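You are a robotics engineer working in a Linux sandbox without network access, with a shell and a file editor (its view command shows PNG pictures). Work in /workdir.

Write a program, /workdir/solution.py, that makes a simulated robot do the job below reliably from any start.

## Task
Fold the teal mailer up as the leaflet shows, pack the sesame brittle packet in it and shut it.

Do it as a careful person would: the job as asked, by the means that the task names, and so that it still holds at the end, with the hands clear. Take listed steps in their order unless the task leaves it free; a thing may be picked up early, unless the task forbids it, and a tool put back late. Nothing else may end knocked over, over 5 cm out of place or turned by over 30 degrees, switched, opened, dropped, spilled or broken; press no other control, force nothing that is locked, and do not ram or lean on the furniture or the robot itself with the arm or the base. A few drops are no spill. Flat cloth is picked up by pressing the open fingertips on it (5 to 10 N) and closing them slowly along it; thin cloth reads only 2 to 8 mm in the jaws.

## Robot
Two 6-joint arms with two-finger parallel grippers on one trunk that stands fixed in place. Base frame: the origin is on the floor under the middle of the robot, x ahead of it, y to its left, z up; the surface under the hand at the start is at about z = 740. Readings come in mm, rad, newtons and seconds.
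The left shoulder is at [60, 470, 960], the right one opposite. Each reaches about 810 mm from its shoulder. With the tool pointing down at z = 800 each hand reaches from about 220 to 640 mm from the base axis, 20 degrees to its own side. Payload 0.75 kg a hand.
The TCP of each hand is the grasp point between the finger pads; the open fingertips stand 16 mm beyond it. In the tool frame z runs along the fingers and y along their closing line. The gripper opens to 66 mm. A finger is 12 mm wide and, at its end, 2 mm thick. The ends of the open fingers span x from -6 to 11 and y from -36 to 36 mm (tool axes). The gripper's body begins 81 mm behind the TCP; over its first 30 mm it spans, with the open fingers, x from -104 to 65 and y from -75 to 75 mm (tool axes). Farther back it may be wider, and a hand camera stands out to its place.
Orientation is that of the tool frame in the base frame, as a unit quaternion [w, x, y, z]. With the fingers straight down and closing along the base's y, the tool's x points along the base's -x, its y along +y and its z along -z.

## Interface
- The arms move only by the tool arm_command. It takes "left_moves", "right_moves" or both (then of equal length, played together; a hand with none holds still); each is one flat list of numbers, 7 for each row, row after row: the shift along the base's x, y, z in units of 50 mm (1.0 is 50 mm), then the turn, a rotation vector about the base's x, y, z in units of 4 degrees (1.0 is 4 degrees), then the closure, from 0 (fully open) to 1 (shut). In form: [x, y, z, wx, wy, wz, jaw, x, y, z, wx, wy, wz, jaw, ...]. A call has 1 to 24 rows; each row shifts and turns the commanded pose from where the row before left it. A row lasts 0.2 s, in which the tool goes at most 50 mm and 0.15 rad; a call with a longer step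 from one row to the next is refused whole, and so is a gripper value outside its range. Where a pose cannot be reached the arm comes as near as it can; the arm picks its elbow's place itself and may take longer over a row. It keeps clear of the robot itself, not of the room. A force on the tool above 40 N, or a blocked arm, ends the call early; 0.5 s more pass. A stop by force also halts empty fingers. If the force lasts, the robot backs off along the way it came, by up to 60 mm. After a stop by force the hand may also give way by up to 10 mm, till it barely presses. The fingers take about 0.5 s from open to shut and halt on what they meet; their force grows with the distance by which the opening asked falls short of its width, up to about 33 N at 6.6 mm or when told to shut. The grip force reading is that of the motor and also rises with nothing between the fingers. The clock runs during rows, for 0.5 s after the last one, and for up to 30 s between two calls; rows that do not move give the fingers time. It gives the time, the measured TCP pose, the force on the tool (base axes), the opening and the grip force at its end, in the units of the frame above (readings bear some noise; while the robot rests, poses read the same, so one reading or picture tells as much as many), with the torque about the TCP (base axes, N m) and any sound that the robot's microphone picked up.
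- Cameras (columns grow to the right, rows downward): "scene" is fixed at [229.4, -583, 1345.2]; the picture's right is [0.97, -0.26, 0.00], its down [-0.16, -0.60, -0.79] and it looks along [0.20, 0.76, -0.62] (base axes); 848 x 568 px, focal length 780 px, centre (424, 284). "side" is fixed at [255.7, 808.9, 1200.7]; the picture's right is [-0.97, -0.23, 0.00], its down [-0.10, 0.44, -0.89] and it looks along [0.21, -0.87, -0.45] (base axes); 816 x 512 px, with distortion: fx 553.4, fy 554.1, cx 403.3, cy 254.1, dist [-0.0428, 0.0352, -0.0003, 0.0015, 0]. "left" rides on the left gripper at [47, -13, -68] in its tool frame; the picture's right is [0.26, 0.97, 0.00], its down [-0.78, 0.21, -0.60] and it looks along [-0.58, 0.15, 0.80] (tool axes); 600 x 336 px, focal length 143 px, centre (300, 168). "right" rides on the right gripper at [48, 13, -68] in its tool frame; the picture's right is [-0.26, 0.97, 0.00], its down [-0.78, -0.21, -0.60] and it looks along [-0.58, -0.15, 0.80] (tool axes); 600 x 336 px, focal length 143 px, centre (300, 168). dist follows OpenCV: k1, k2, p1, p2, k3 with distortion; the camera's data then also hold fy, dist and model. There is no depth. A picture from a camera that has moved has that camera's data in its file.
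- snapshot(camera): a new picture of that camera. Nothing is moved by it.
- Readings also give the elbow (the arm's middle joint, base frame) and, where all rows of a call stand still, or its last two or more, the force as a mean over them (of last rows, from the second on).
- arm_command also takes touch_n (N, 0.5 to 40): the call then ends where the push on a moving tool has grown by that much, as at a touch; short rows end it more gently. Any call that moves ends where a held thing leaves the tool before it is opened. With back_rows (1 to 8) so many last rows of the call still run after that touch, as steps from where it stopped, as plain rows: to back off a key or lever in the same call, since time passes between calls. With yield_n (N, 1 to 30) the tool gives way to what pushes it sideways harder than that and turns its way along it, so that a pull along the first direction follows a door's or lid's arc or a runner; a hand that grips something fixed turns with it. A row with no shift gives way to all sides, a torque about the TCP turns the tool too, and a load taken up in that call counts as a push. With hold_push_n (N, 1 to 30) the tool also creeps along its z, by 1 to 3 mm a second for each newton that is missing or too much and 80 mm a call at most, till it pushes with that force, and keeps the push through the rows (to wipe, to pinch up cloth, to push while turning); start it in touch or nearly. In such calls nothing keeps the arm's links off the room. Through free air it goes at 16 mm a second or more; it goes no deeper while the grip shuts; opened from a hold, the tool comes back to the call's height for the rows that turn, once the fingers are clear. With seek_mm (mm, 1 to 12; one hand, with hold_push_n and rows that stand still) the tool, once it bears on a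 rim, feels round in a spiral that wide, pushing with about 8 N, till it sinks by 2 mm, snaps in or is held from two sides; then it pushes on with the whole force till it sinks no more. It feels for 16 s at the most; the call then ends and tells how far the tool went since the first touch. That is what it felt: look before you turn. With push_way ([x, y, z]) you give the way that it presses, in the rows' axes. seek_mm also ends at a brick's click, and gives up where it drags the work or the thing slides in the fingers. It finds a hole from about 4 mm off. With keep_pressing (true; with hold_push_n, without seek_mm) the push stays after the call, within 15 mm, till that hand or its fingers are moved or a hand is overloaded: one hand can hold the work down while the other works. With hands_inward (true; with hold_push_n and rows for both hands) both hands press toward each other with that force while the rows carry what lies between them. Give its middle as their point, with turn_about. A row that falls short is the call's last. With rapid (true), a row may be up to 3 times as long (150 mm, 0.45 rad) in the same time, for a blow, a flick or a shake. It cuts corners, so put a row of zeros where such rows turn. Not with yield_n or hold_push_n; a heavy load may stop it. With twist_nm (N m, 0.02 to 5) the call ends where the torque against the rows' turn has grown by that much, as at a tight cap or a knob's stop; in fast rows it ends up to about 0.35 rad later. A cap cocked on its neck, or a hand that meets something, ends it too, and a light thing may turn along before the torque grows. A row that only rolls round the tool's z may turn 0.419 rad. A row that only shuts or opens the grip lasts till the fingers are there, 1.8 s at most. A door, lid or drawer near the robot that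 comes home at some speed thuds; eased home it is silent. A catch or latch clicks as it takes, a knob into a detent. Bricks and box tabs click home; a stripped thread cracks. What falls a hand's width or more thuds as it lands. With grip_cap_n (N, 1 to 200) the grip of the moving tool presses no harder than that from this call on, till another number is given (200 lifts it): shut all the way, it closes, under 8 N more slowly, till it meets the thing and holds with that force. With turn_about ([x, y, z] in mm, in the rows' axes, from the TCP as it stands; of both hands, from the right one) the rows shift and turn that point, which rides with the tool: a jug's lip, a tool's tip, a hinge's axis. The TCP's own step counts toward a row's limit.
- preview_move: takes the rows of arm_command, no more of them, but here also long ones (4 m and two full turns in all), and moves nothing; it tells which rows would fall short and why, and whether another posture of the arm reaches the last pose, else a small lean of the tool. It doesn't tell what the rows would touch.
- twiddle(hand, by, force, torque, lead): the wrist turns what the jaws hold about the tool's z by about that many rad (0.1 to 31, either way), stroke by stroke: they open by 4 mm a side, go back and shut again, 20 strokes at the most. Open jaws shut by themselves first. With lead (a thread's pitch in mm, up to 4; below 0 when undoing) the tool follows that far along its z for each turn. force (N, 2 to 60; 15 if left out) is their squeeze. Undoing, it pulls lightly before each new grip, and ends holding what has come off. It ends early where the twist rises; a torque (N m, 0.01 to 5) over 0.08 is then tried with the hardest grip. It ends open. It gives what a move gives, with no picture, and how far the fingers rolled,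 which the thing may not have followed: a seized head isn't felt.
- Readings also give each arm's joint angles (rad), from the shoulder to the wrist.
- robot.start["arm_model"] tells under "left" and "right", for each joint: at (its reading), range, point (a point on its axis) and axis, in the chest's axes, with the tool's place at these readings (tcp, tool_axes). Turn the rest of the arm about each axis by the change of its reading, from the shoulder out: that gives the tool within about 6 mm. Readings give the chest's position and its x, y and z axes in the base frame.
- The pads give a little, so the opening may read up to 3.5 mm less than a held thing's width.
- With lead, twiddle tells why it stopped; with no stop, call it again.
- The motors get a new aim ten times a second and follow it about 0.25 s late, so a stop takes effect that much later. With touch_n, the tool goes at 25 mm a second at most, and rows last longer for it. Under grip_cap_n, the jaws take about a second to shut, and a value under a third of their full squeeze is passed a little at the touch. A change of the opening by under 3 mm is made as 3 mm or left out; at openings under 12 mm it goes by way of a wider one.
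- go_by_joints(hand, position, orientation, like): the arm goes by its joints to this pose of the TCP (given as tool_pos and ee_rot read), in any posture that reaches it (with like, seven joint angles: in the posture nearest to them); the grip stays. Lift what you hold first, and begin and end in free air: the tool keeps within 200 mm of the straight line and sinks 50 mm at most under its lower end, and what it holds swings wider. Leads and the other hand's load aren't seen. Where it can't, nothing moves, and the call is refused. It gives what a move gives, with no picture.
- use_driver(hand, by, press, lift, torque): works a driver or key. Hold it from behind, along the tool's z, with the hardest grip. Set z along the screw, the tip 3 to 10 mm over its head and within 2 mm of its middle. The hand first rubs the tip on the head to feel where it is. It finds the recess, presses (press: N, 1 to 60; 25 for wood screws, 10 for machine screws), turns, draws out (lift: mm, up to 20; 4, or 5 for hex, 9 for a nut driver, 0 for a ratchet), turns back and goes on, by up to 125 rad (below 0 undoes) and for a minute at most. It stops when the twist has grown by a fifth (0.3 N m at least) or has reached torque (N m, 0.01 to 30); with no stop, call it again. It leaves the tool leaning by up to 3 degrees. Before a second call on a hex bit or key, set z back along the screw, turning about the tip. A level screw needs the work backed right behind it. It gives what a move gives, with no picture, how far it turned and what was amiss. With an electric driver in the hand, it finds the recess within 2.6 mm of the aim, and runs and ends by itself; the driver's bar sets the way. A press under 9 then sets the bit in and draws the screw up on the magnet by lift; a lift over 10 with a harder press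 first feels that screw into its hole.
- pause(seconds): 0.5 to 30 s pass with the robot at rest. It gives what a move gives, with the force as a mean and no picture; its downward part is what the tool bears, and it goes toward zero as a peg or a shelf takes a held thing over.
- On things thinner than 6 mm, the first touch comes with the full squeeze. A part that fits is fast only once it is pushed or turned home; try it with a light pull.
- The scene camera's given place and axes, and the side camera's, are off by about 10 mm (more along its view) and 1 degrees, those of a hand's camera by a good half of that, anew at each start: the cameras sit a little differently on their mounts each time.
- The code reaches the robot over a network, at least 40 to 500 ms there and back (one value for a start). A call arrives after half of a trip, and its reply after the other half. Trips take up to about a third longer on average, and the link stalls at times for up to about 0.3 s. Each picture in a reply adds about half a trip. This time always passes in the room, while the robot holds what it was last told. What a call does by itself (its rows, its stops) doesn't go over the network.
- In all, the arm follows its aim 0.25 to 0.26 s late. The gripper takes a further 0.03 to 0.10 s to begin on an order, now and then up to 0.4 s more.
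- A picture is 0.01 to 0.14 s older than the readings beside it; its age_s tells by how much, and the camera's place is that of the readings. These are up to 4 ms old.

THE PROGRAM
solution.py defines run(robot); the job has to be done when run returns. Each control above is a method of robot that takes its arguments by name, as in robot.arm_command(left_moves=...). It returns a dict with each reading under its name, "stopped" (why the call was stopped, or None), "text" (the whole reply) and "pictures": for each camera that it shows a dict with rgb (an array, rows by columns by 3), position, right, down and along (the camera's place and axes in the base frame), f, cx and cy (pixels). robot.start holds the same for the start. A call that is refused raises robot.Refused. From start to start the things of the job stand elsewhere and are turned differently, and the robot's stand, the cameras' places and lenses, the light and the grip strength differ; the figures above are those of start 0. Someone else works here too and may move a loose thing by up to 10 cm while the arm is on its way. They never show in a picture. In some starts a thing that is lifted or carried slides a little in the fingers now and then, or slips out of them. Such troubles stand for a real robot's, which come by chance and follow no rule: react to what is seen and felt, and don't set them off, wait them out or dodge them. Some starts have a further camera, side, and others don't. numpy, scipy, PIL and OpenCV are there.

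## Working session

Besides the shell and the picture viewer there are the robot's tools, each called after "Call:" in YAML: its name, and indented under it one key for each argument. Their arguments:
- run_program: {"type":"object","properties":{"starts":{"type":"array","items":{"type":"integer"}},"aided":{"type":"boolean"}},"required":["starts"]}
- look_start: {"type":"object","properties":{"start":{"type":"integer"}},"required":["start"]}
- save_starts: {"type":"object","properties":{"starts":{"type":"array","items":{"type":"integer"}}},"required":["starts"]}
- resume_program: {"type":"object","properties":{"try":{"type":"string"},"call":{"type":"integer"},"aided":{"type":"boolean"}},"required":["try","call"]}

Start 0 reads:
time_s: 0.0
left_tool_pos: [353.7, 223.7, 1063.8]
left_ee_rot: [-0.004, 0.001, 1.0, 0.004]
left_wrist_force: [0.2, 0.1, 0.1]
left_torque: [-0.02, -0.02, 0.0]
left_opening: 66.1
left_gripper_force: 0.0
left_joint angles: [0.698, 0.089, 0.0, 1.449, 0.0, 1.618, 0.696]
left_elbow: [126.1, 414.9, 1253.8]
right_tool_pos: [270.4, -106.4, 1069.2]
right_ee_rot: [-0.003, 0.0, 1.0, -0.006]
right_wrist_force: [0.2, -0.2, -1.3]
right_torque: [0.01, 0.02, -0.02]
right_opening: 66.1
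right_gripper_force: 0.1
right_joint angles: [1.047, 0.222, 0.0, 1.251, -0.002, 1.682, 1.045]
right_elbow: [122.1, -362.1, 1240.0]
chest position: [0.1, 0.1, 959.9]
chest axes: [[1.0, 0.0, 0.0], [0.0, 1.0, 0.0], [0.0, 0.0, 1.0]]
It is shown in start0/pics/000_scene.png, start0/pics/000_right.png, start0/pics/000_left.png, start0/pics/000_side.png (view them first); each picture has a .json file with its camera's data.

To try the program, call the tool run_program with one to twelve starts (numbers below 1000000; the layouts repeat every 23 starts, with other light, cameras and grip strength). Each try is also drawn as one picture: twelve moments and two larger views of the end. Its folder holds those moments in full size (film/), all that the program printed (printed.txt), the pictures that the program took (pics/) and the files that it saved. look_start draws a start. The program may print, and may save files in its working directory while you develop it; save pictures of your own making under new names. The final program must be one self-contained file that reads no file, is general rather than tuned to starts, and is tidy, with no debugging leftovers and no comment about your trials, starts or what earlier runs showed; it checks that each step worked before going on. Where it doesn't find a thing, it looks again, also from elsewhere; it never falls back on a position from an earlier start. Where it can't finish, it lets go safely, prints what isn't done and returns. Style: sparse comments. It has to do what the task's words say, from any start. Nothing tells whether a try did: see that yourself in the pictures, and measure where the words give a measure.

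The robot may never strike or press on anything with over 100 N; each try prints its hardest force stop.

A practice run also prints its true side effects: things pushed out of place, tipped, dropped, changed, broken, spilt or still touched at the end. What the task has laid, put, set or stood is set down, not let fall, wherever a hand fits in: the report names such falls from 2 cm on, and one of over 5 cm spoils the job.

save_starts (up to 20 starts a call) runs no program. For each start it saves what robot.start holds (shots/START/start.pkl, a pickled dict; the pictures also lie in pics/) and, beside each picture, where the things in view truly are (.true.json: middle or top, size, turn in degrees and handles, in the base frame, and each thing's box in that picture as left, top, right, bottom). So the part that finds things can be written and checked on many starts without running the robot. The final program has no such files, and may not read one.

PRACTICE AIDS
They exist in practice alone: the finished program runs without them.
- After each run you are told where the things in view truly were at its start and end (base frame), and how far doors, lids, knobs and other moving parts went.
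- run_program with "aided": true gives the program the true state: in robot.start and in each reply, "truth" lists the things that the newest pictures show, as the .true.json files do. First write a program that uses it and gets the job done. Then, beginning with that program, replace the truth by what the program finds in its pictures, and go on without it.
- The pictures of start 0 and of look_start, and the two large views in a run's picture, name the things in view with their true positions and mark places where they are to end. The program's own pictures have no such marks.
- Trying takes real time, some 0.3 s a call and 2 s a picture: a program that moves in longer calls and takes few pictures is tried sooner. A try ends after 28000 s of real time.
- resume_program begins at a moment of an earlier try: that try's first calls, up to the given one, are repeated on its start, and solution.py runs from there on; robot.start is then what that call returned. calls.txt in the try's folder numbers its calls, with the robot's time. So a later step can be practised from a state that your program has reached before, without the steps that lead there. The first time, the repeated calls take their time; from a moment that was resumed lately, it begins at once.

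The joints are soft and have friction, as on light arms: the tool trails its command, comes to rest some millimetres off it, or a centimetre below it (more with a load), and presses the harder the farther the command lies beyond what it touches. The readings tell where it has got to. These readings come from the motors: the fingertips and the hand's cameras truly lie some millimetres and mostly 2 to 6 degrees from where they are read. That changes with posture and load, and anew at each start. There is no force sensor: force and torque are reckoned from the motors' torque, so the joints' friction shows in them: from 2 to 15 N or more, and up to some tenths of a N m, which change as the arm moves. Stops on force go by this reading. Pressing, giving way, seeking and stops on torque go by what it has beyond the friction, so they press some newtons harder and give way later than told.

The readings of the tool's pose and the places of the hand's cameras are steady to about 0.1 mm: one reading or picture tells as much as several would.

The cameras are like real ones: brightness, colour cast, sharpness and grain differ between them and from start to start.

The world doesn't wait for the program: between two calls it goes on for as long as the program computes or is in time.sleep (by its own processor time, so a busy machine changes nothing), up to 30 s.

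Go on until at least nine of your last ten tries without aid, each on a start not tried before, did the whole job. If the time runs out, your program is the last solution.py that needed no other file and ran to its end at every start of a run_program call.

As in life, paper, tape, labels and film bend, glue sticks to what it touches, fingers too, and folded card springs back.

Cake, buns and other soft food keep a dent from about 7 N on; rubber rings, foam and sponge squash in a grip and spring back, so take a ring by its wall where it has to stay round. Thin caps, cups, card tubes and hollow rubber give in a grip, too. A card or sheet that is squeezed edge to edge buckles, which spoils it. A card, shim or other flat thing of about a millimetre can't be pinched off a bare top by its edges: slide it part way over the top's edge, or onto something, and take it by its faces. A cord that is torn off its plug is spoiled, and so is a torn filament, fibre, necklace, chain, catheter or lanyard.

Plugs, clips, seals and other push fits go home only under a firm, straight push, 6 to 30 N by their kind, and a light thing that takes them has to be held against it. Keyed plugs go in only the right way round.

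```bash
cd /workdir; ls -laR . | head -50; cat start0/pics/*.json; nproc; free -g; python3 -V
```

```text
.:
total 16
drwxr-xr-x  4 agent agent 4096 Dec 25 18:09 .
drwxr-xr-x 22 root  root  4096 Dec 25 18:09 ..
drwxr-xr-x  2 agent agent 4096 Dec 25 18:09 pics
drwxr-xr-x  3 agent agent 4096 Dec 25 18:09 start0

./pics:
total 8
drwxr-xr-x 2 agent agent 4096 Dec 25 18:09 .
drwxr-xr-x 4 agent agent 4096 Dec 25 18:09 ..

./start0:
total 12
drwxr-xr-x 3 agent agent 4096 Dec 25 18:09 .
drwxr-xr-x 4 agent agent 4096 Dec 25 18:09 ..
drwxr-xr-x 2 agent agent 4096 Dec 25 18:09 pics

./start0/pics:
total 1844
drwxr-xr-x 2 agent agent   4096 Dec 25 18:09 .
drwxr-xr-x 3 agent agent   4096 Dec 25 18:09 ..
-rw-r--r-- 1 agent agent    195 Jan  1  1970 000_left.json
-rw-r--r-- 1 agent agent 284423 Jan  1  1970 000_left.png
-rw-r--r-- 1 agent agent    196 Jan  1  1970 000_right.json
-rw-r--r-- 1 agent agent 279810 Jan  1  1970 000_right.png
-rw-r--r-- 1 agent agent    197 Jan  1  1970 000_scene.json
-rw-r--r-- 1 agent agent 689413 Jan  1  1970 000_scene.png
-rw-r--r-- 1 agent agent    276 Jan  1  1970 000_side.json
-rw-r--r-- 1 agent agent 599841 Jan  1  1970 000_side.png
{"position": [306.6, 210.2, 1131.7], "right": [-0.2548, 0.9669, 0.0122], "down": [0.7813, 0.1984, 0.5918], "along": [0.5698, 0.1603, -0.806], "f": 143.0, "cx": 300.0, "cy": 168.0, "age_s": 0.112}{"position": [223.2, -92.7, 1135.5], "right": [0.2553, 0.9668, -0.012], "down": [0.7787, -0.1983, 0.5951], "along": [0.573, -0.1613, -0.8035], "f": 143.0, "cx": 300.0, "cy": 168.0, "age_s": 0.124}{"position": [229.4, -583.0, 1345.2], "right": [0.9667, -0.2559, 0.0], "down": [-0.1582, -0.5976, -0.7861], "along": [0.2011, 0.7599, -0.6181], "f": 780.3, "cx": 424.0, "cy": 284.0, "age_s": 0.102}{"position": [255.7, 808.9, 1200.7], "right":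 [-0.9731, -0.2302, 0.0], "down": [-0.1043, 0.4412, -0.8913], "along": [0.2052, -0.8674, -0.4533], "f": 553.4, "cx": 403.3, "cy": 254.1, "fy": 554.1, "dist": [-0.0428, 0.0352, -0.0003, 0.0015, 0], "model": "radial", "age_s": 0.131}2
               total        used        free      shared  buff/cache   available
Mem:               3           0           3           0           0           3
Swap:              0           0           0
Python 3.13.15
```

View /workdir/start0/pics/000_scene.png

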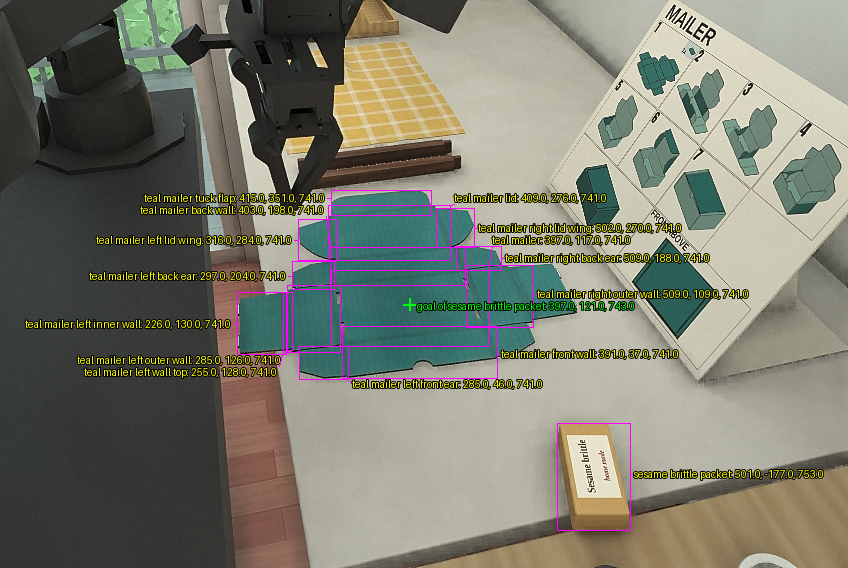

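View /workdir/start0/pics/000_side.png

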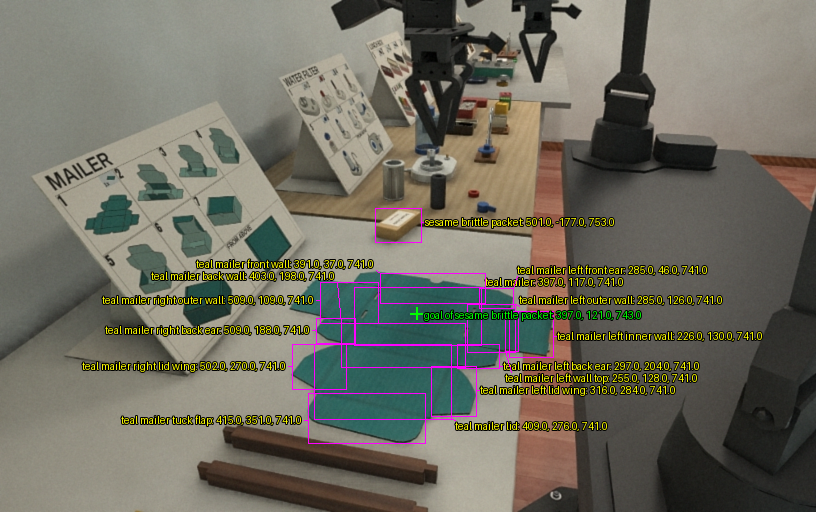

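View /workdir/start0/pics/000_left.png

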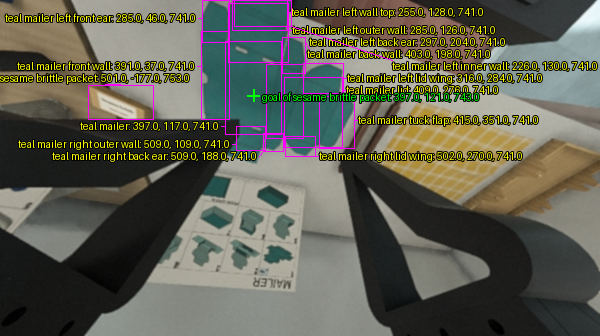

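View /workdir/start0/pics/000_right.png

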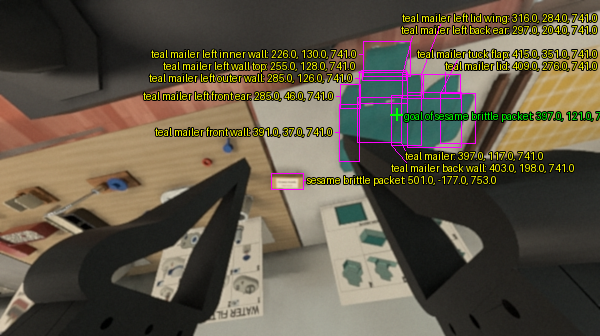

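Call:
save_starts:
  starts: [0,1,2,3,4,5,6,7,8,9,10,11,12,13,14,15,16,17,18,19]

```text
shots/0: start.pkl, pics/000_scene.true.json, pics/000_right.true.json, pics/000_left.true.json, pics/000_side.true.json
shots/1: start.pkl, pics/000_scene.true.json, pics/000_right.true.json, pics/000_left.true.json, pics/000_side.true.json
shots/2: start.pkl, pics/000_scene.true.json, pics/000_right.true.json, pics/000_left.true.json, pics/000_side.true.json
shots/3: start.pkl, pics/000_scene.true.json, pics/000_right.true.json, pics/000_left.true.json, pics/000_side.true.json
shots/4: start.pkl, pics/000_scene.true.json, pics/000_right.true.json, pics/000_left.true.json, pics/000_side.true.json
shots/5: start.pkl, pics/000_scene.true.json, pics/000_right.true.json, pics/000_left.true.json, pics/000_side.true.json
shots/6: start.pkl, pics/000_scene.true.json, pics/000_right.true.json, pics/000_left.true.json, pics/000_side.true.json
shots/7: start.pkl, pics/000_scene.true.json, pics/000_right.true.json, pics/000_left.true.json, pics/000_side.true.json
shots/8: start.pkl, pics/000_scene.true.json, pics/000_right.true.json, pics/000_left.true.json, pics/000_side.true.json
shots/9: start.pkl, pics/000_scene.true.json, pics/000_right.true.json, pics/000_left.true.json, pics/000_side.true.json
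shots/10: start.pkl, pics/000_scene.true.json, pics/000_right.true.json, pics/000_left.true.json, pics/000_side.true.json
shots/11: start.pkl, pics/000_scene.true.json, pics/000_right.true.json, pics/000_left.true.json, pics/000_side.true.json
shots/12: start.pkl, pics/000_scene.true.json, pics/000_right.true.json, pics/000_left.true.json, pics/000_side.true.json
shots/13: start.pkl, pics/000_scene.true.json, pics/000_right.true.json, pics/000_left.true.json, pics/000_side.true.json
shots/14: start.pkl, pics/000_scene.true.json, pics/000_right.true.json, pics/000_left.true.json, pics/000_side.true.json
shots/15: start.pkl, pics/000_scene.true.json, pics/000_right.true.json, pics/000_left.true.json, pics/000_side.true.json
shots/16: start.pkl, pics/000_scene.true.json, pics/000_right.true.json, pics/000_left.true.json, pics/000_side.true.json
shots/17: start.pkl, pics/000_scene.true.json, pics/000_right.true.json, pics/000_left.true.json, pics/000_side.true.json
shots/18: start.pkl, pics/000_scene.true.json, pics/000_right.true.json, pics/000_left.true.json, pics/000_side.true.json
shots/19: start.pkl, pics/000_scene.true.json, pics/000_right.true.json, pics/000_left.true.json, pics/000_side.true.json
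```

Call:
save_starts:
  starts: [20,21,22]

```text
shots/20: start.pkl, pics/000_scene.true.json, pics/000_right.true.json, pics/000_left.true.json, pics/000_side.true.json
shots/21: start.pkl, pics/000_scene.true.json, pics/000_right.true.json, pics/000_left.true.json, pics/000_side.true.json
shots/22: start.pkl, pics/000_scene.true.json, pics/000_right.true.json, pics/000_left.true.json, pics/000_side.true.json
```

```bash
cd /workdir; ls shots/0 shots/0/pics; cat shots/0/pics/000_scene.true.json; echo; python3 -c "
import pickle,numpy as np
s=pickle.load(open('shots/0/start.pkl','rb'))
for k,v in s.items():
    if k=='pictures':
        for c,p in v.items(): print(c,{a:(b.shape if a=='rgb' else b) for a,b in p.items()})
    else: print(k,v)
"; pip list 2>/dev/null
```

```text
shots/0:
pics
start.pkl

shots/0/pics:
000_left.json
000_left.png
000_left.true.json
000_right.json
000_right.png
000_right.true.json
000_scene.json
000_scene.png
000_scene.true.json
000_side.json
000_side.png
000_side.true.json
{"time_s": 0.0, "things": [{"name": "teal mailer", "centre": [397.0, 117.0, 741.0], "size": [171.0, 108.0, 3.0], "yaw": -4.0, "tilt": 0, "foot_top_z": [740.0, 743.0], "box": [331, 270, 488, 346]}, {"name": "sesame brittle packet", "centre": [501.0, -177.0, 753.0], "size": [105.0, 48.0, 26.0], "yaw": 75.0, "tilt": 0, "foot_top_z": [740.0, 766.0], "box": [557, 423, 630, 530]}, {"name": "teal mailer inside", "top": [397.0, 121.0, 743.0], "size": [127.0, 81.0], "yaw": -4.0}, {"name": "teal mailer back wall", "centre": [403.0, 198.0, 741.0], "moves": "turns", "axis": [1.0, -0.07, 0.0], "pivot": [401.0, 171.0, 741.0], "now": -0.0, "shut_open": [90.0, 0.0], "box": [330, 247, 465, 285]}, {"name": "teal mailer left back ear", "centre": [297.0, 204.0, 741.0], "handles": [[279.0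, 202.0, 741.0]], "moves": "turns", "axis": [0.07, 1.0, 0.0], "pivot": [321.0, 204.0, 741.0], "now": 0.0, "shut_open": [90.0, 0.0], "box": [292, 261, 334, 289]}, {"name": "teal mailer left lid wing", "centre": [316.0, 284.0, 741.0], "handles": [[300.0, 297.0, 741.0]], "moves": "turns", "axis": [0.07, 1.0, 0.0], "pivot": [335.0, 280.0, 741.0], "now": 0.0, "shut_open": [90.0, 0.0], "box": [298, 219, 336, 260]}, {"name": "teal mailer lid", "centre": [409.0, 276.0, 741.0], "moves": "turns", "axis": [1.0, -0.07, 0.0], "pivot": [405.0, 224.0, 741.0], "now": -0.0, "shut_open": [90.0, 0.0], "box": [328, 205, 450, 260]}, {"name": "teal mailer left outer wall", "centre": [285.0, 126.0, 741.0], "moves": "turns", "axis": [0.07, 1.0, 0.0], "pivot": [311.0, 124.0, 741.0], "now": -0.0, "shut_open": [90.0, 0.0], "box": [287, 285, 340, 352]}, {"name": "teal mailer left wall top", "centre": [255.0, 128.0, 741.0], "moves": "turns", "axis": [0.07, 1.0, 0.0], "pivot": [259.0, 128.0, 741.0], "now": -0.0, "shut_open": [90.0, 0.0], "box": [283, 292, 292, 350]}, {"name": "teal mailer tuck flap", "centre": [415.0, 351.0, 741.0], "handles": [[416.0, 366.0, 741.0]], "moves": "turns", "axis": [1.0, -0.07, 0.0], "pivot": [413.0, 328.0, 741.0], "now": -0.0, "shut_open": [90.0, 0.0], "box": [331, 190, 431, 215]}, {"name": "teal mailer right lid wing", "centre": [502.0, 270.0, 741.0], "handles": [[520.0, 280.0, 741.0]], "moves": "turns", "axis": [-0.07, -1.0, 0.0], "pivot": [483.0, 269.0, 741.0], "now": 0.0, "shut_open": [90.0, 0.0], "box": [436, 208, 474, 247]}, {"name": "teal mailer left inner wall", "centre": [226.0, 130.0, 741.0], "handles": [[208.0, 131.0, 741.0]], "moves": "turns", "axis": [0.07, 1.0, 0.0], "pivot": [252.0, 128.0, 741.0], "now": -0.0, "shut_open": [90.0, 0.0], "box": [237, 292, 286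, 354]}, {"name": "teal mailer right back ear", "centre": [509.0, 188.0, 741.0], "handles": [[527.0, 183.0, 741.0]], "moves": "turns", "axis": [-0.07, -1.0, 0.0], "pivot": [485.0, 192.0, 741.0], "now": 0.0, "shut_open": [90.0, 0.0], "box": [456, 246, 501, 270]}, {"name": "teal mailer left front ear", "centre": [285.0, 46.0, 741.0], "handles": [[267.0, 51.0, 741.0]], "moves": "turns", "axis": [0.07, 1.0, 0.0], "pivot": [309.0, 42.0, 741.0], "now": -0.0, "shut_open": [90.0, 0.0], "box": [299, 346, 348, 379]}, {"name": "teal mailer front wall", "centre": [391.0, 37.0, 741.0], "moves": "turns", "axis": [-1.0, 0.07, 0.0], "pivot": [393.0, 63.0, 741.0], "now": 0.0, "shut_open": [90.0, 0.0], "box": [342, 326, 497, 378]}, {"name": "teal mailer right outer wall", "centre": [509.0, 109.0, 741.0], "moves": "turns", "axis": [-0.07, -1.0, 0.0], "pivot": [483.0, 111.0, 741.0], "now": -0.0, "shut_open": [90.0, 0.0], "box": [467, 265, 533, 327]}]}
stopped None
text time_s: 0.0
left_tool_pos: [353.7, 223.7, 1063.8]
left_ee_rot: [-0.004, 0.001, 1.0, 0.004]
left_wrist_force: [0.2, 0.1, 0.1]
left_torque: [-0.02, -0.02, 0.0]
left_opening: 66.1
left_gripper_force: 0.0
left_joint angles: [0.698, 0.089, 0.0, 1.449, 0.0, 1.618, 0.696]
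left_elbow: [126.1, 414.9, 1253.8]
right_tool_pos: [270.4, -106.4, 1069.2]
right_ee_rot: [-0.003, 0.0, 1.0, -0.006]
right_wrist_force: [0.2, -0.2, -1.3]
right_torque: [0.01, 0.02, -0.02]
right_opening: 66.1
right_gripper_force: 0.1
right_joint angles: [1.047, 0.222, 0.0, 1.251, -0.002, 1.682, 1.045]
right_elbow: [122.1, -362.1, 1240.0]
chest position: [0.1, 0.1, 959.9]
chest axes: [[1.0, 0.0, 0.0], [0.0, 1.0, 0.0], [0.0, 0.0, 1.0]]
time_s 0.0
left_tool_pos [353.7, 223.7, 1063.8]
left_ee_rot [-0.004, 0.001, 1.0, 0.004]
left_wrist_force [0.2, 0.1, 0.1]
left_torque [-0.02, -0.02, 0.0]
left_opening 66.1
left_gripper_force 0.0
left_joint angles [0.698, 0.089, 0.0, 1.449, 0.0, 1.618, 0.696]
left_elbow [126.1, 414.9, 1253.8]
right_tool_pos [270.4, -106.4, 1069.2]
right_ee_rot [-0.003, 0.0, 1.0, -0.006]
right_wrist_force [0.2, -0.2, -1.3]
right_torque [0.01, 0.02, -0.02]
right_opening 66.1
right_gripper_force 0.1
right_joint angles [1.047, 0.222, 0.0, 1.251, -0.002, 1.682, 1.045]
right_elbow [122.1, -362.1, 1240.0]
chest position [0.1, 0.1, 959.9]
chest axes [[1.0, 0.0, 0.0], [0.0, 1.0, 0.0], [0.0, 0.0, 1.0]]
scene {'position': array([ 229.4, -583. , 1345.2]), 'right': array([ 0.9667, -0.2559,  0.    ]), 'down': array([-0.1582, -0.5976, -0.7861]), 'along': array([ 0.2011,  0.7599, -0.6181]), 'f': 780.3, 'cx': 424.0, 'cy': 284.0, 'age_s': 0.102, 'rgb': (568, 848, 3)}
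right {'position': array([ 223.2,  -92.7, 1135.5]), 'right': array([ 0.2553,  0.9668, -0.012 ]), 'down': array([ 0.7787, -0.1983,  0.5951]), 'along': array([ 0.573 , -0.1613, -0.8035]), 'f': 143.0, 'cx': 300.0, 'cy': 168.0, 'age_s': 0.124, 'rgb': (336, 600, 3)}
left {'position': array([ 306.6,  210.2, 1131.7]), 'right': array([-0.2548,  0.9669,  0.0122]), 'down': array([0.7813, 0.1984, 0.5918]), 'along': array([ 0.5698,  0.1603, -0.806 ]), 'f': 143.0, 'cx': 300.0, 'cy': 168.0, 'age_s': 0.112, 'rgb': (336, 600, 3)}
side {'position': array([ 255.7,  808.9, 1200.7]), 'right': array([-0.9731, -0.2302,  0.    ]), 'down': array([-0.1043,  0.4412, -0.8913]), 'along': array([ 0.2052, -0.8674, -0.4533]), 'f': 553.4, 'cx': 403.3, 'cy': 254.1, 'fy': 554.1, 'dist': array([-0.0428,  0.0352, -0.0003,  0.0015,  0.    ]), 'model': 'radial', 'age_s': 0.131, 'rgb': (512, 816, 3)}
arm_model {'left': {'at': [0.69813, 0.08901, 0.0, 1.44845, -0.00035, 1.61722, 0.69586], 'range': [[-3.05433, 3.05433], [-1.81514, 1.22173], [0.0, 0.0], [0.03491, 3.10669], [-3.05433, 3.05433], [-1.8326, 2.19911], [-3.05433, 3.05433]], 'point': [[60.0, 470.0, -48.1], [60.0, 470.0, 0.0], [60.0, 470.0, 0.0], [125.9, 414.7, 293.5], [279.0, 286.3, 300.2], [355.6, 222.0, 303.5], [354.5, 222.9, 198.8]], 'axis': [[0.0, 0.0, -1.0], [0.6427, 0.7661, 0.0], [0.0, 0.0, 0.0], [0.6427, 0.7661, 0.0], [-0.7657, 0.6424, -0.0332], [0.6427, 0.7661, 0.0003], [0.0099, -0.0087, 0.9999]], 'slides': [False, False, False, False, False, False, False], 'tcp': [353.7, 223.8, 103.8], 'tool_axes': [[-1.0, 0.0014, 0.0091], [0.0015, 1.0, 0.0087], [-0.0091, 0.0087, -0.9999]]}, 'right': {'at': [1.0472, 0.22201, 0.0, 1.2507, -0.0014, 1.6825, 1.04615], 'range': [[-3.05433, 3.05433], [-1.81514, 1.22173], [0.0, 0.0], [0.03491, 3.10669], [-3.05433, 3.05433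], [-1.8326, 2.19911], [-3.05433, 3.05433]], 'point': [[60.0, -470.0, -48.0], [60.0, -470.0, 0.0], [60.0, -470.0, 0.0], [122.1, -362.5, 279.5], [221.6, -190.1, 299.1], [271.4, -103.9, 308.9], [270.8, -105.2, 204.2]], 'axis': [[0.0, 0.0, 1.0], [-0.866, 0.5001, 0.0], [0.0, 0.0, 0.0], [-0.866, 0.5001, 0.0], [0.4977, 0.8618, 0.0979], [-0.8659, 0.5002, -0.0014], [-0.0055, -0.0125, -0.9999]], 'slides': [False, False, False, False, False, False, False], 'tcp': [270.4, -106.4, 109.2], 'tool_axes': [[-1.0, 0.0001, 0.0047], [0.0, 0.9999, -0.0125], [-0.0047, -0.0125, -0.9999]]}}
```

View /workdir/shots/0/pics/000_scene.png

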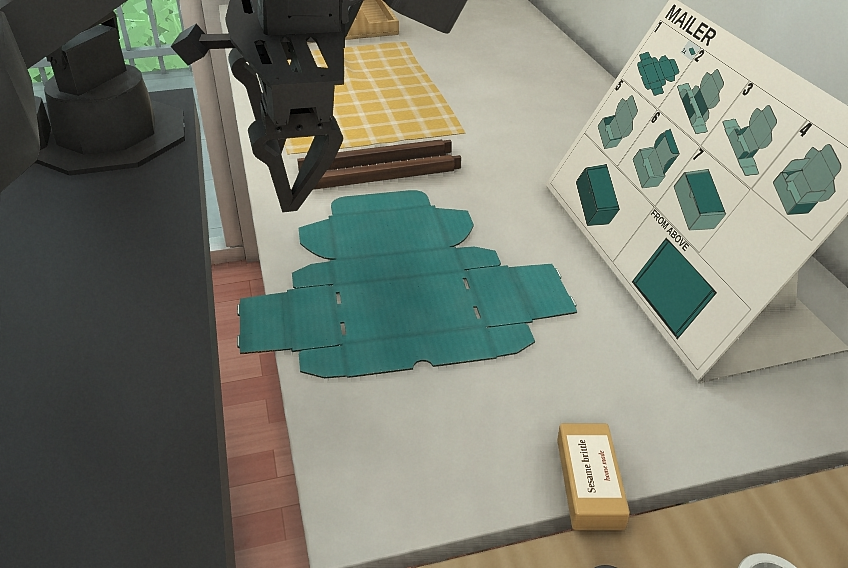

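```bash
cd /workdir; mkdir -p tmp; python3 -c "
import json,glob,pickle,numpy as np
from PIL import Image
for i in range(23):
    d={}
    for c in ['scene','side','left','right']:
        try:
            for t in json.load(open(f'shots/{i}/pics/000_{c}.true.json'))['things']: d[t['name']]=t
        except Exception as e: print('no',c)
    s=pickle.load(open(f'shots/{i}/start.pkl','rb'))
    print(i,[ (k,v['centre'],v['size'],v['yaw']) for k,v in d.items() if 'size' in v and 'centre' in v], s['scene']['position'], s['chest position'])
ims=[Image.open(f'shots/{i}/pics/000_scene.png').resize((424,284)) for i in range(23)]
M=Image.new('RGB',(424*4,284*6))
for i,m in enumerate(ims): M.paste(m,((i%4)*424,(i//4)*284))
M.save('tmp/all.png')
"

```

```text
Traceback (most recent call last):
  File "<string>", line 11, in <module>
    print(i,[ (k,v['centre'],v['size'],v['yaw']) for k,v in d.items() if 'size' in v and 'centre' in v], s['scene']['position'], s['chest position'])
                                                                                                         ~^^^^^^^^^
KeyError: 'scene'
```

View /workdir/tmp/all.png

```text
The path /workdir/tmp/all.png does not exist. Please provide a valid path.
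```

```bash
cd /workdir; mkdir -p tmp; python3 -c "
import json,glob,pickle,numpy as np
from PIL import Image
for i in range(23):
    d={}
    for c in ['scene','side','left','right']:
        try:
            for t in json.load(open(f'shots/{i}/pics/000_{c}.true.json'))['things']: d[t['name']]=t
        except Exception as e: print('no',c)
    s=pickle.load(open(f'shots/{i}/start.pkl','rb'))
    print(i,[ (k,v['centre'],v['size'],v['yaw']) for k,v in d.items() if 'size' in v and 'centre' in v], s['pictures']['scene']['position'], s['chest position'], s['left_tool_pos'],s['right_tool_pos'])
ims=[Image.open(f'shots/{i}/pics/000_scene.png').resize((424,284)) for i in range(23)]
M=Image.new('RGB',(424*4,284*6))
for i,m in enumerate(ims): M.paste(m,((i%4)*424,(i//4)*284))
M.save('tmp/all.png')
print(s.keys())
"

```

```text
0 [('teal mailer', [397.0, 117.0, 741.0], [171.0, 108.0, 3.0], -4.0), ('sesame brittle packet', [501.0, -177.0, 753.0], [105.0, 48.0, 26.0], 75.0)] [ 229.4 -583.  1345.2] [0.1, 0.1, 959.9] [353.7, 223.7, 1063.8] [270.4, -106.4, 1069.2]
1 [('teal mailer', [298.0, 219.0, 741.0], [171.0, 108.0, 3.0], -79.0), ('sesame brittle packet', [437.0, -50.0, 753.0], [105.0, 48.0, 26.0], 79.0), ('cartridge stopper', [325.0, -635.0, 771.0], [48.0, 48.0, 26.0], 90.0), ('water filter base', [454.0, -490.0, 769.0], [168.0, 124.0, 58.0], -90.0), ('spout stand', [325.0, -675.0, 753.0], [140.0, 60.0, 27.0], -90.0), ('rubber seal', [325.0, -350.0, 746.0], [26.0, 26.0, 12.0], 90.0), ('holder bar', [385.0, 471.0, 750.0], [242.0, 18.0, 20.0], -180.0), ('leaflet', [704.0, -490.0, 873.0], [420.0, 193.0, 265.0], -90.0)] [ 355.9  887.  1417.9] [-0.0, 0.1, 959.9] [364.7, 331.6, 1044.0] [401.9, -584.0, 930.1]
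2 [('teal mailer', [410.0, 189.0, 741.0], [171.0, 108.0, 3.0], 6.0), ('sesame brittle packet', [400.0, -60.0, 753.0], [105.0, 48.0, 26.0], -159.0), ('holder bar', [435.0, 523.0, 750.0], [242.0, 18.0, 20.0], -180.0)] [ 228.  1059.1 1608. ] [-0.1, 0.1, 960.0] [443.9, 384.4, 1049.2] [286.7, -42.3, 1050.5]
3 [('teal mailer', [388.0, 162.0, 741.0], [171.0, 108.0, 3.0], -66.0), ('sesame brittle packet', [413.0, -142.0, 753.0], [105.0, 48.0, 26.0], 4.0), ('holder bar', [435.0, 473.0, 750.0], [242.0, 18.0, 20.0], -180.0)] [  61.1 -512.5 1857.5] [-0.1, -0.1, 960.0] [448.0, 284.0, 975.9] [346.2, -73.6, 1004.1]
4 [('teal mailer', [374.0, 102.0, 741.0], [171.0, 108.0, 3.0], -125.0), ('sesame brittle packet', [357.0, -127.0, 753.0], [105.0, 48.0, 26.0], 17.0), ('holder bar', [435.0, 473.0, 750.0], [242.0, 18.0, 20.0], -180.0)] [ 773.2 -272.  1537. ] [-0.1, 0.1, 959.9] [415.4, 287.3, 986.5] [271.3, -99.9, 1065.1]
5 [('teal mailer', [327.0, 259.0, 741.0], [171.0, 108.0, 3.0], -131.0), ('sesame brittle packet', [347.0, -37.0, 753.0], [105.0, 48.0, 26.0], 8.0), ('holder bar', [385.0, 521.0, 750.0], [242.0, 18.0, 20.0], -180.0)] [ 728.3 -254.4 1482.1] [0.0, 0.1, 959.9] [338.3, 413.4, 994.2] [285.1, 48.1, 944.4]
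6 [('teal mailer', [319.0, 191.0, 741.0], [171.0, 108.0, 3.0], -83.0), ('sesame brittle packet', [436.0, -4.0, 753.0], [105.0, 48.0, 26.0], -103.0), ('filter lever', [286.0, -210.0, 749.0], [25.0, 46.0, 18.0], -120.0)] [ 249.9  796.8 1487.8] [-0.1, -0.2, 959.8] [395.8, 362.4, 1032.8] [288.6, 16.2, 944.2]
7 [('teal mailer', [390.0, 191.0, 741.0], [171.0, 108.0, 3.0], -28.0), ('sesame brittle packet', [411.0, -64.0, 753.0], [105.0, 48.0, 26.0], 131.0), ('holder bar', [435.0, 523.0, 750.0], [242.0, 18.0, 20.0], -180.0)] [ 271.   759.6 1464.7] [0.0, 0.1, 959.9] [415.3, 426.7, 1017.8] [288.4, -27.8, 1045.4]
8 [('teal mailer', [406.0, 178.0, 741.0], [171.0, 108.0, 3.0], -14.0), ('sesame brittle packet', [336.0, -45.0, 753.0], [105.0, 48.0, 26.0], 126.0), ('holder bar', [385.0, 471.0, 750.0], [242.0, 18.0, 20.0], -180.0), ('filter lever', [286.0, -260.0, 749.0], [25.0, 46.0, 18.0], -120.0)] [ 209.6  717.9 1475.4] [0.1, 0.1, 960.0] [357.3, 347.6, 1028.6] [289.2, -5.4, 946.2]
9 [('teal mailer', [422.0, 189.0, 741.0], [171.0, 108.0, 3.0], -93.0), ('sesame brittle packet', [542.0, 5.0, 753.0], [105.0, 48.0, 26.0], 164.0), ('cartridge stopper', [375.0, -635.0, 771.0], [48.0, 48.0, 26.0], 90.0), ('spout stand', [375.0, -675.0, 753.0], [140.0, 60.0, 27.0], -90.0), ('holder bar', [435.0, 523.0, 750.0], [242.0, 18.0, 20.0], -180.0), ('water filter base', [504.0, -490.0, 769.0], [168.0, 124.0, 58.0], -90.0)] [-380.8 1175.8 1850.4] [-0.0, 0.0, 960.0] [368.6, 375.5, 976.6] [387.1, -625.0, 974.6]
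10 [('teal mailer', [290.0, 134.0, 741.0], [171.0, 108.0, 3.0], -70.0), ('sesame brittle packet', [488.0, -62.0, 753.0], [105.0, 48.0, 26.0], -145.0)] [ 267.6  711.9 1475.4] [0.0, 0.0, 959.8] [355.8, 271.8, 1019.0] [289.0, -23.7, 1020.5]
11 [('teal mailer', [288.0, 121.0, 741.0], [171.0, 108.0, 3.0], -67.0), ('sesame brittle packet', [472.0, -86.0, 753.0], [105.0, 48.0, 26.0], -111.0), ('holder bar', [385.0, 421.0, 750.0], [242.0, 18.0, 20.0], -180.0)] [ 728.3 -361.5 1442. ] [-0.1, -0.1, 960.2] [351.1, 280.5, 1062.7] [286.9, -42.9, 1051.1]
12 [('teal mailer', [452.0, 176.0, 741.0], [171.0, 108.0, 3.0], 150.0), ('sesame brittle packet', [508.0, -90.0, 753.0], [105.0, 48.0, 26.0], -131.0), ('filter lever', [336.0, -210.0, 749.0], [25.0, 46.0, 18.0], -120.0), ('carbon cartridge', [445.0, -215.0, 776.0], [34.0, 34.0, 73.0], 90.0)] [  86.5  789.3 1339.5] [-0.2, 0.1, 960.1] [354.7, 222.4, 1066.9] [281.3, -70.9, 1060.5]
13 [('teal mailer', [361.0, 9.0, 741.0], [171.0, 108.0, 3.0], -118.0), ('sesame brittle packet', [348.0, -232.0, 753.0], [105.0, 48.0, 26.0], -161.0), ('carbon cartridge', [395.0, -415.0, 776.0], [34.0, 34.0, 73.0], 90.0)] [ 192.5  516.8 1456.8] [0.1, 0.1, 959.9] [343.4, 86.0, 1006.2] [364.3, -205.1, 992.2]
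14 [('teal mailer', [375.0, 82.0, 741.0], [171.0, 108.0, 3.0], -32.0), ('sesame brittle packet', [337.0, -144.0, 753.0], [105.0, 48.0, 26.0], 0.0), ('carbon cartridge', [445.0, -365.0, 776.0], [34.0, 34.0, 73.0], 90.0), ('filter lever', [336.0, -359.0, 749.0], [25.0, 46.0, 18.0], -120.0)] [  24.9 1015.  1562.6] [0.0, 0.0, 959.9] [351.2, 227.1, 1042.6] [382.7, -167.4, 979.3]
15 [('teal mailer', [475.0, 142.0, 741.0], [171.0, 108.0, 3.0], 4.0), ('sesame brittle packet', [563.0, -51.0, 753.0], [105.0, 48.0, 26.0], -132.0), ('holder bar', [485.0, 523.0, 750.0], [242.0, 18.0, 20.0], -180.0)] [  56.8  680.1 1339.9] [-0.0, 0.0, 960.1] [420.9, 348.3, 980.3] [350.3, -50.6, 966.5]
16 [('teal mailer', [353.0, 103.0, 741.0], [171.0, 108.0, 3.0], -119.0), ('sesame brittle packet', [472.0, -147.0, 753.0], [105.0, 48.0, 26.0], 6.0), ('holder bar', [385.0, 373.0, 750.0], [242.0, 18.0, 20.0], -180.0)] [  46.   893.  1600.1] [0.0, -0.1, 960.0] [365.7, 202.4, 977.4] [278.6, -81.8, 1057.2]
17 [('teal mailer', [438.0, 32.0, 741.0], [171.0, 108.0, 3.0], 61.0), ('sesame brittle packet', [379.0, -226.0, 753.0], [105.0, 48.0, 26.0], -136.0), ('carbon cartridge', [395.0, -365.0, 776.0], [34.0, 34.0, 73.0], 90.0)] [ 143.3  980.7 1596.8] [-0.1, -0.1, 959.9] [342.6, 89.9, 1008.9] [370.2, -195.2, 1022.2]
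18 [('teal mailer', [378.0, 64.0, 741.0], [171.0, 108.0, 3.0], -78.0), ('sesame brittle packet', [529.0, -168.0, 753.0], [105.0, 48.0, 26.0], 61.0)] [ 239.6  703.7 1316.2] [-0.1, -0.0, 960.0] [384.2, 165.9, 982.0] [336.6, -109.2, 1002.4]
19 [('teal mailer', [420.0, -13.0, 741.0], [171.0, 108.0, 3.0], 4.0), ('sesame brittle packet', [466.0, -183.0, 753.0], [105.0, 48.0, 26.0], -156.0), ('pleated sleeve', [505.0, -400.0, 782.0], [50.0, 50.0, 84.0], 90.0), ('carbon cartridge', [395.0, -365.0, 776.0], [34.0, 34.0, 73.0], 90.0), ('filter lever', [286.0, -360.0, 749.0], [25.0, 46.0, 18.0], -120.0)] [ 269.7  581.4 1444.8] [0.1, 0.1, 960.0] [337.5, 106.4, 980.0] [460.1, -325.2, 1001.2]
20 [('teal mailer', [485.0, 98.0, 741.0], [171.0, 108.0, 3.0], 48.0), ('sesame brittle packet', [520.0, -143.0, 753.0], [105.0, 48.0, 26.0], -151.0)] [ 343.6  676.  1483.5] [0.1, 0.1, 959.9] [327.4, 135.1, 1017.5] [266.3, -114.6, 1072.1]
21 [('teal mailer', [315.0, 190.0, 741.0], [171.0, 108.0, 3.0], -83.0), ('sesame brittle packet', [346.0, -96.0, 753.0], [105.0, 48.0, 26.0], 68.0), ('holder bar', [385.0, 523.0, 750.0], [242.0, 18.0, 20.0], -180.0), ('filter lever', [286.0, -260.0, 749.0], [25.0, 46.0, 18.0], -120.0), ('carbon cartridge', [395.0, -265.0, 776.0], [34.0, 34.0, 73.0], 90.0)] [ 337.6  820.2 1290.7] [0.1, -0.0, 960.1] [402.1, 406.9, 1016.6] [285.8, -45.4, 945.0]
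22 [('teal mailer', [309.0, 197.0, 741.0], [171.0, 108.0, 3.0], -66.0), ('sesame brittle packet', [512.0, 37.0, 753.0], [105.0, 48.0, 26.0], 0.0), ('cartridge stopper', [325.0, -585.0, 771.0], [48.0, 48.0, 26.0], 90.0), ('spout stand', [325.0, -625.0, 753.0], [140.0, 60.0, 27.0], -90.0), ('water filter base', [454.0, -440.0, 769.0], [168.0, 124.0, 58.0], -90.0), ('holder bar', [385.0, 573.0, 750.0], [242.0, 18.0, 20.0], -180.0), ('upper tier', [475.0, -850.0, 756.0], [166.0, 52.0, 32.0], -180.0)] [-155.3 -669.5 1574.6] [0.1, 0.0, 960.0] [328.3, 404.4, 1014.7] [400.1, -589.3, 930.5]
dict_keys(['stopped', 'text', 'time_s', 'left_tool_pos', 'left_ee_rot', 'left_wrist_force', 'left_torque', 'left_opening', 'left_gripper_force', 'left_joint angles', 'left_elbow', 'right_tool_pos', 'right_ee_rot', 'right_wrist_force', 'right_torque', 'right_opening', 'right_gripper_force', 'right_joint angles', 'right_elbow', 'chest position', 'chest axes', 'pictures', 'arm_model'])
```

View /workdir/tmp/all.png

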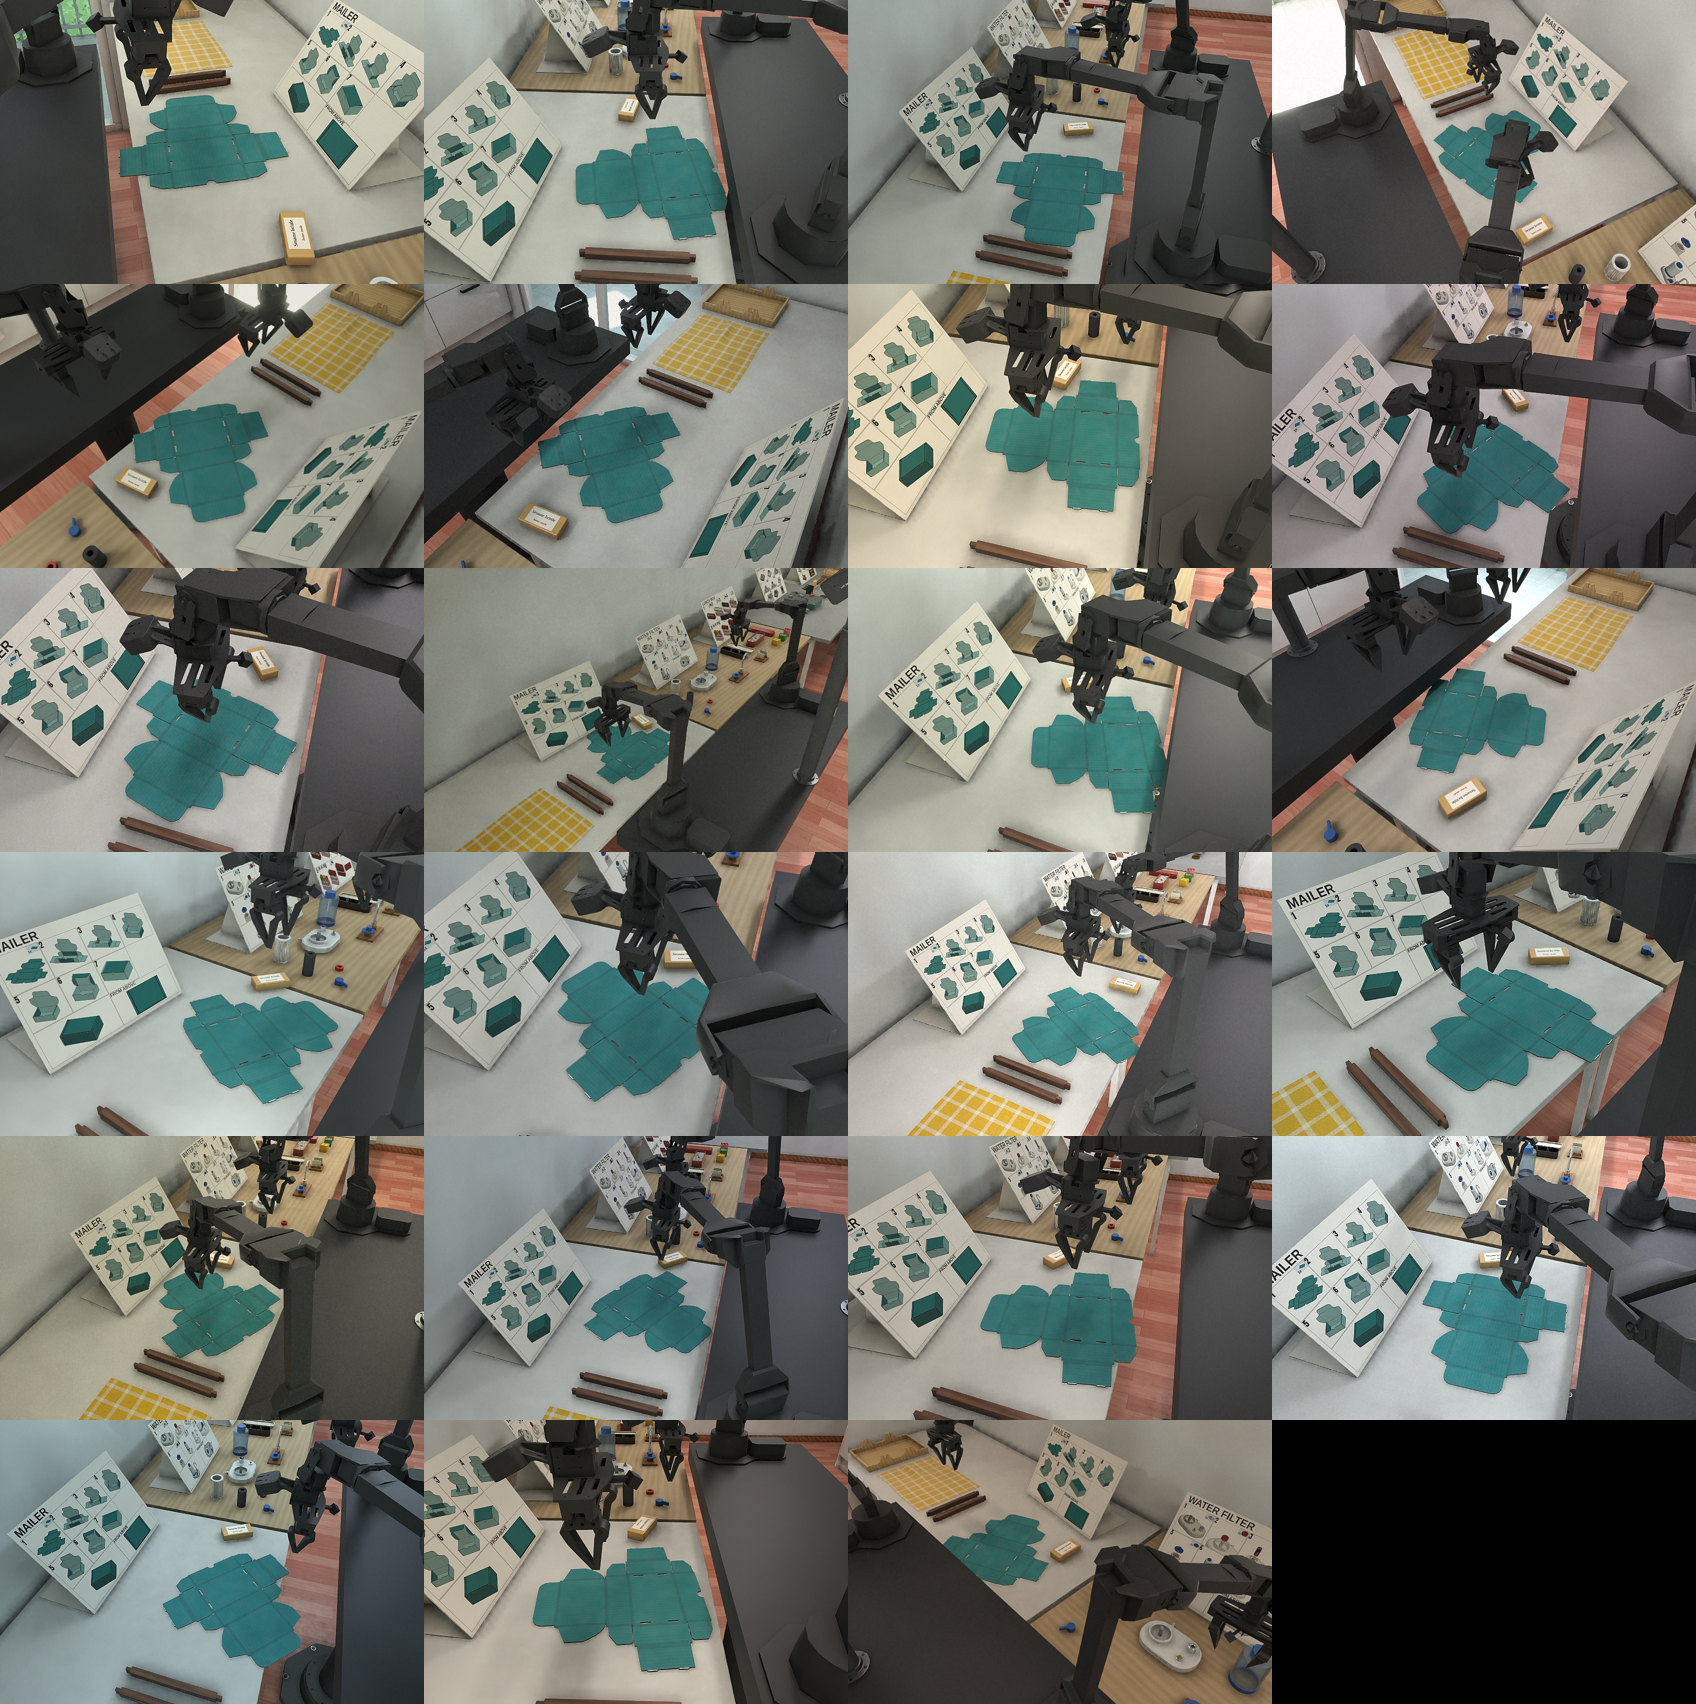

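```bash
cd /workdir; python3 -c "
from PIL import Image
im=Image.open('shots/12/pics/000_scene.png').crop((0,60,380,460)).resize((1330,1400),Image.LANCZOS); im.save('tmp/leaf.png')
import cv2,numpy as np
im=cv2.imread('shots/0/pics/000_scene.png')
src=np.float32([[668,-8],[890,150],[700,378],[549,188]])
H=cv2.getPerspectiveTransform(src,np.float32([[0,0],[1600,0],[1600,1200],[0,1200]]))
cv2.imwrite('tmp/leaf0.png',cv2.warpPerspective(im,H,(1600,1200),flags=cv2.INTER_CUBIC))
"

```

```text
(no output)
```

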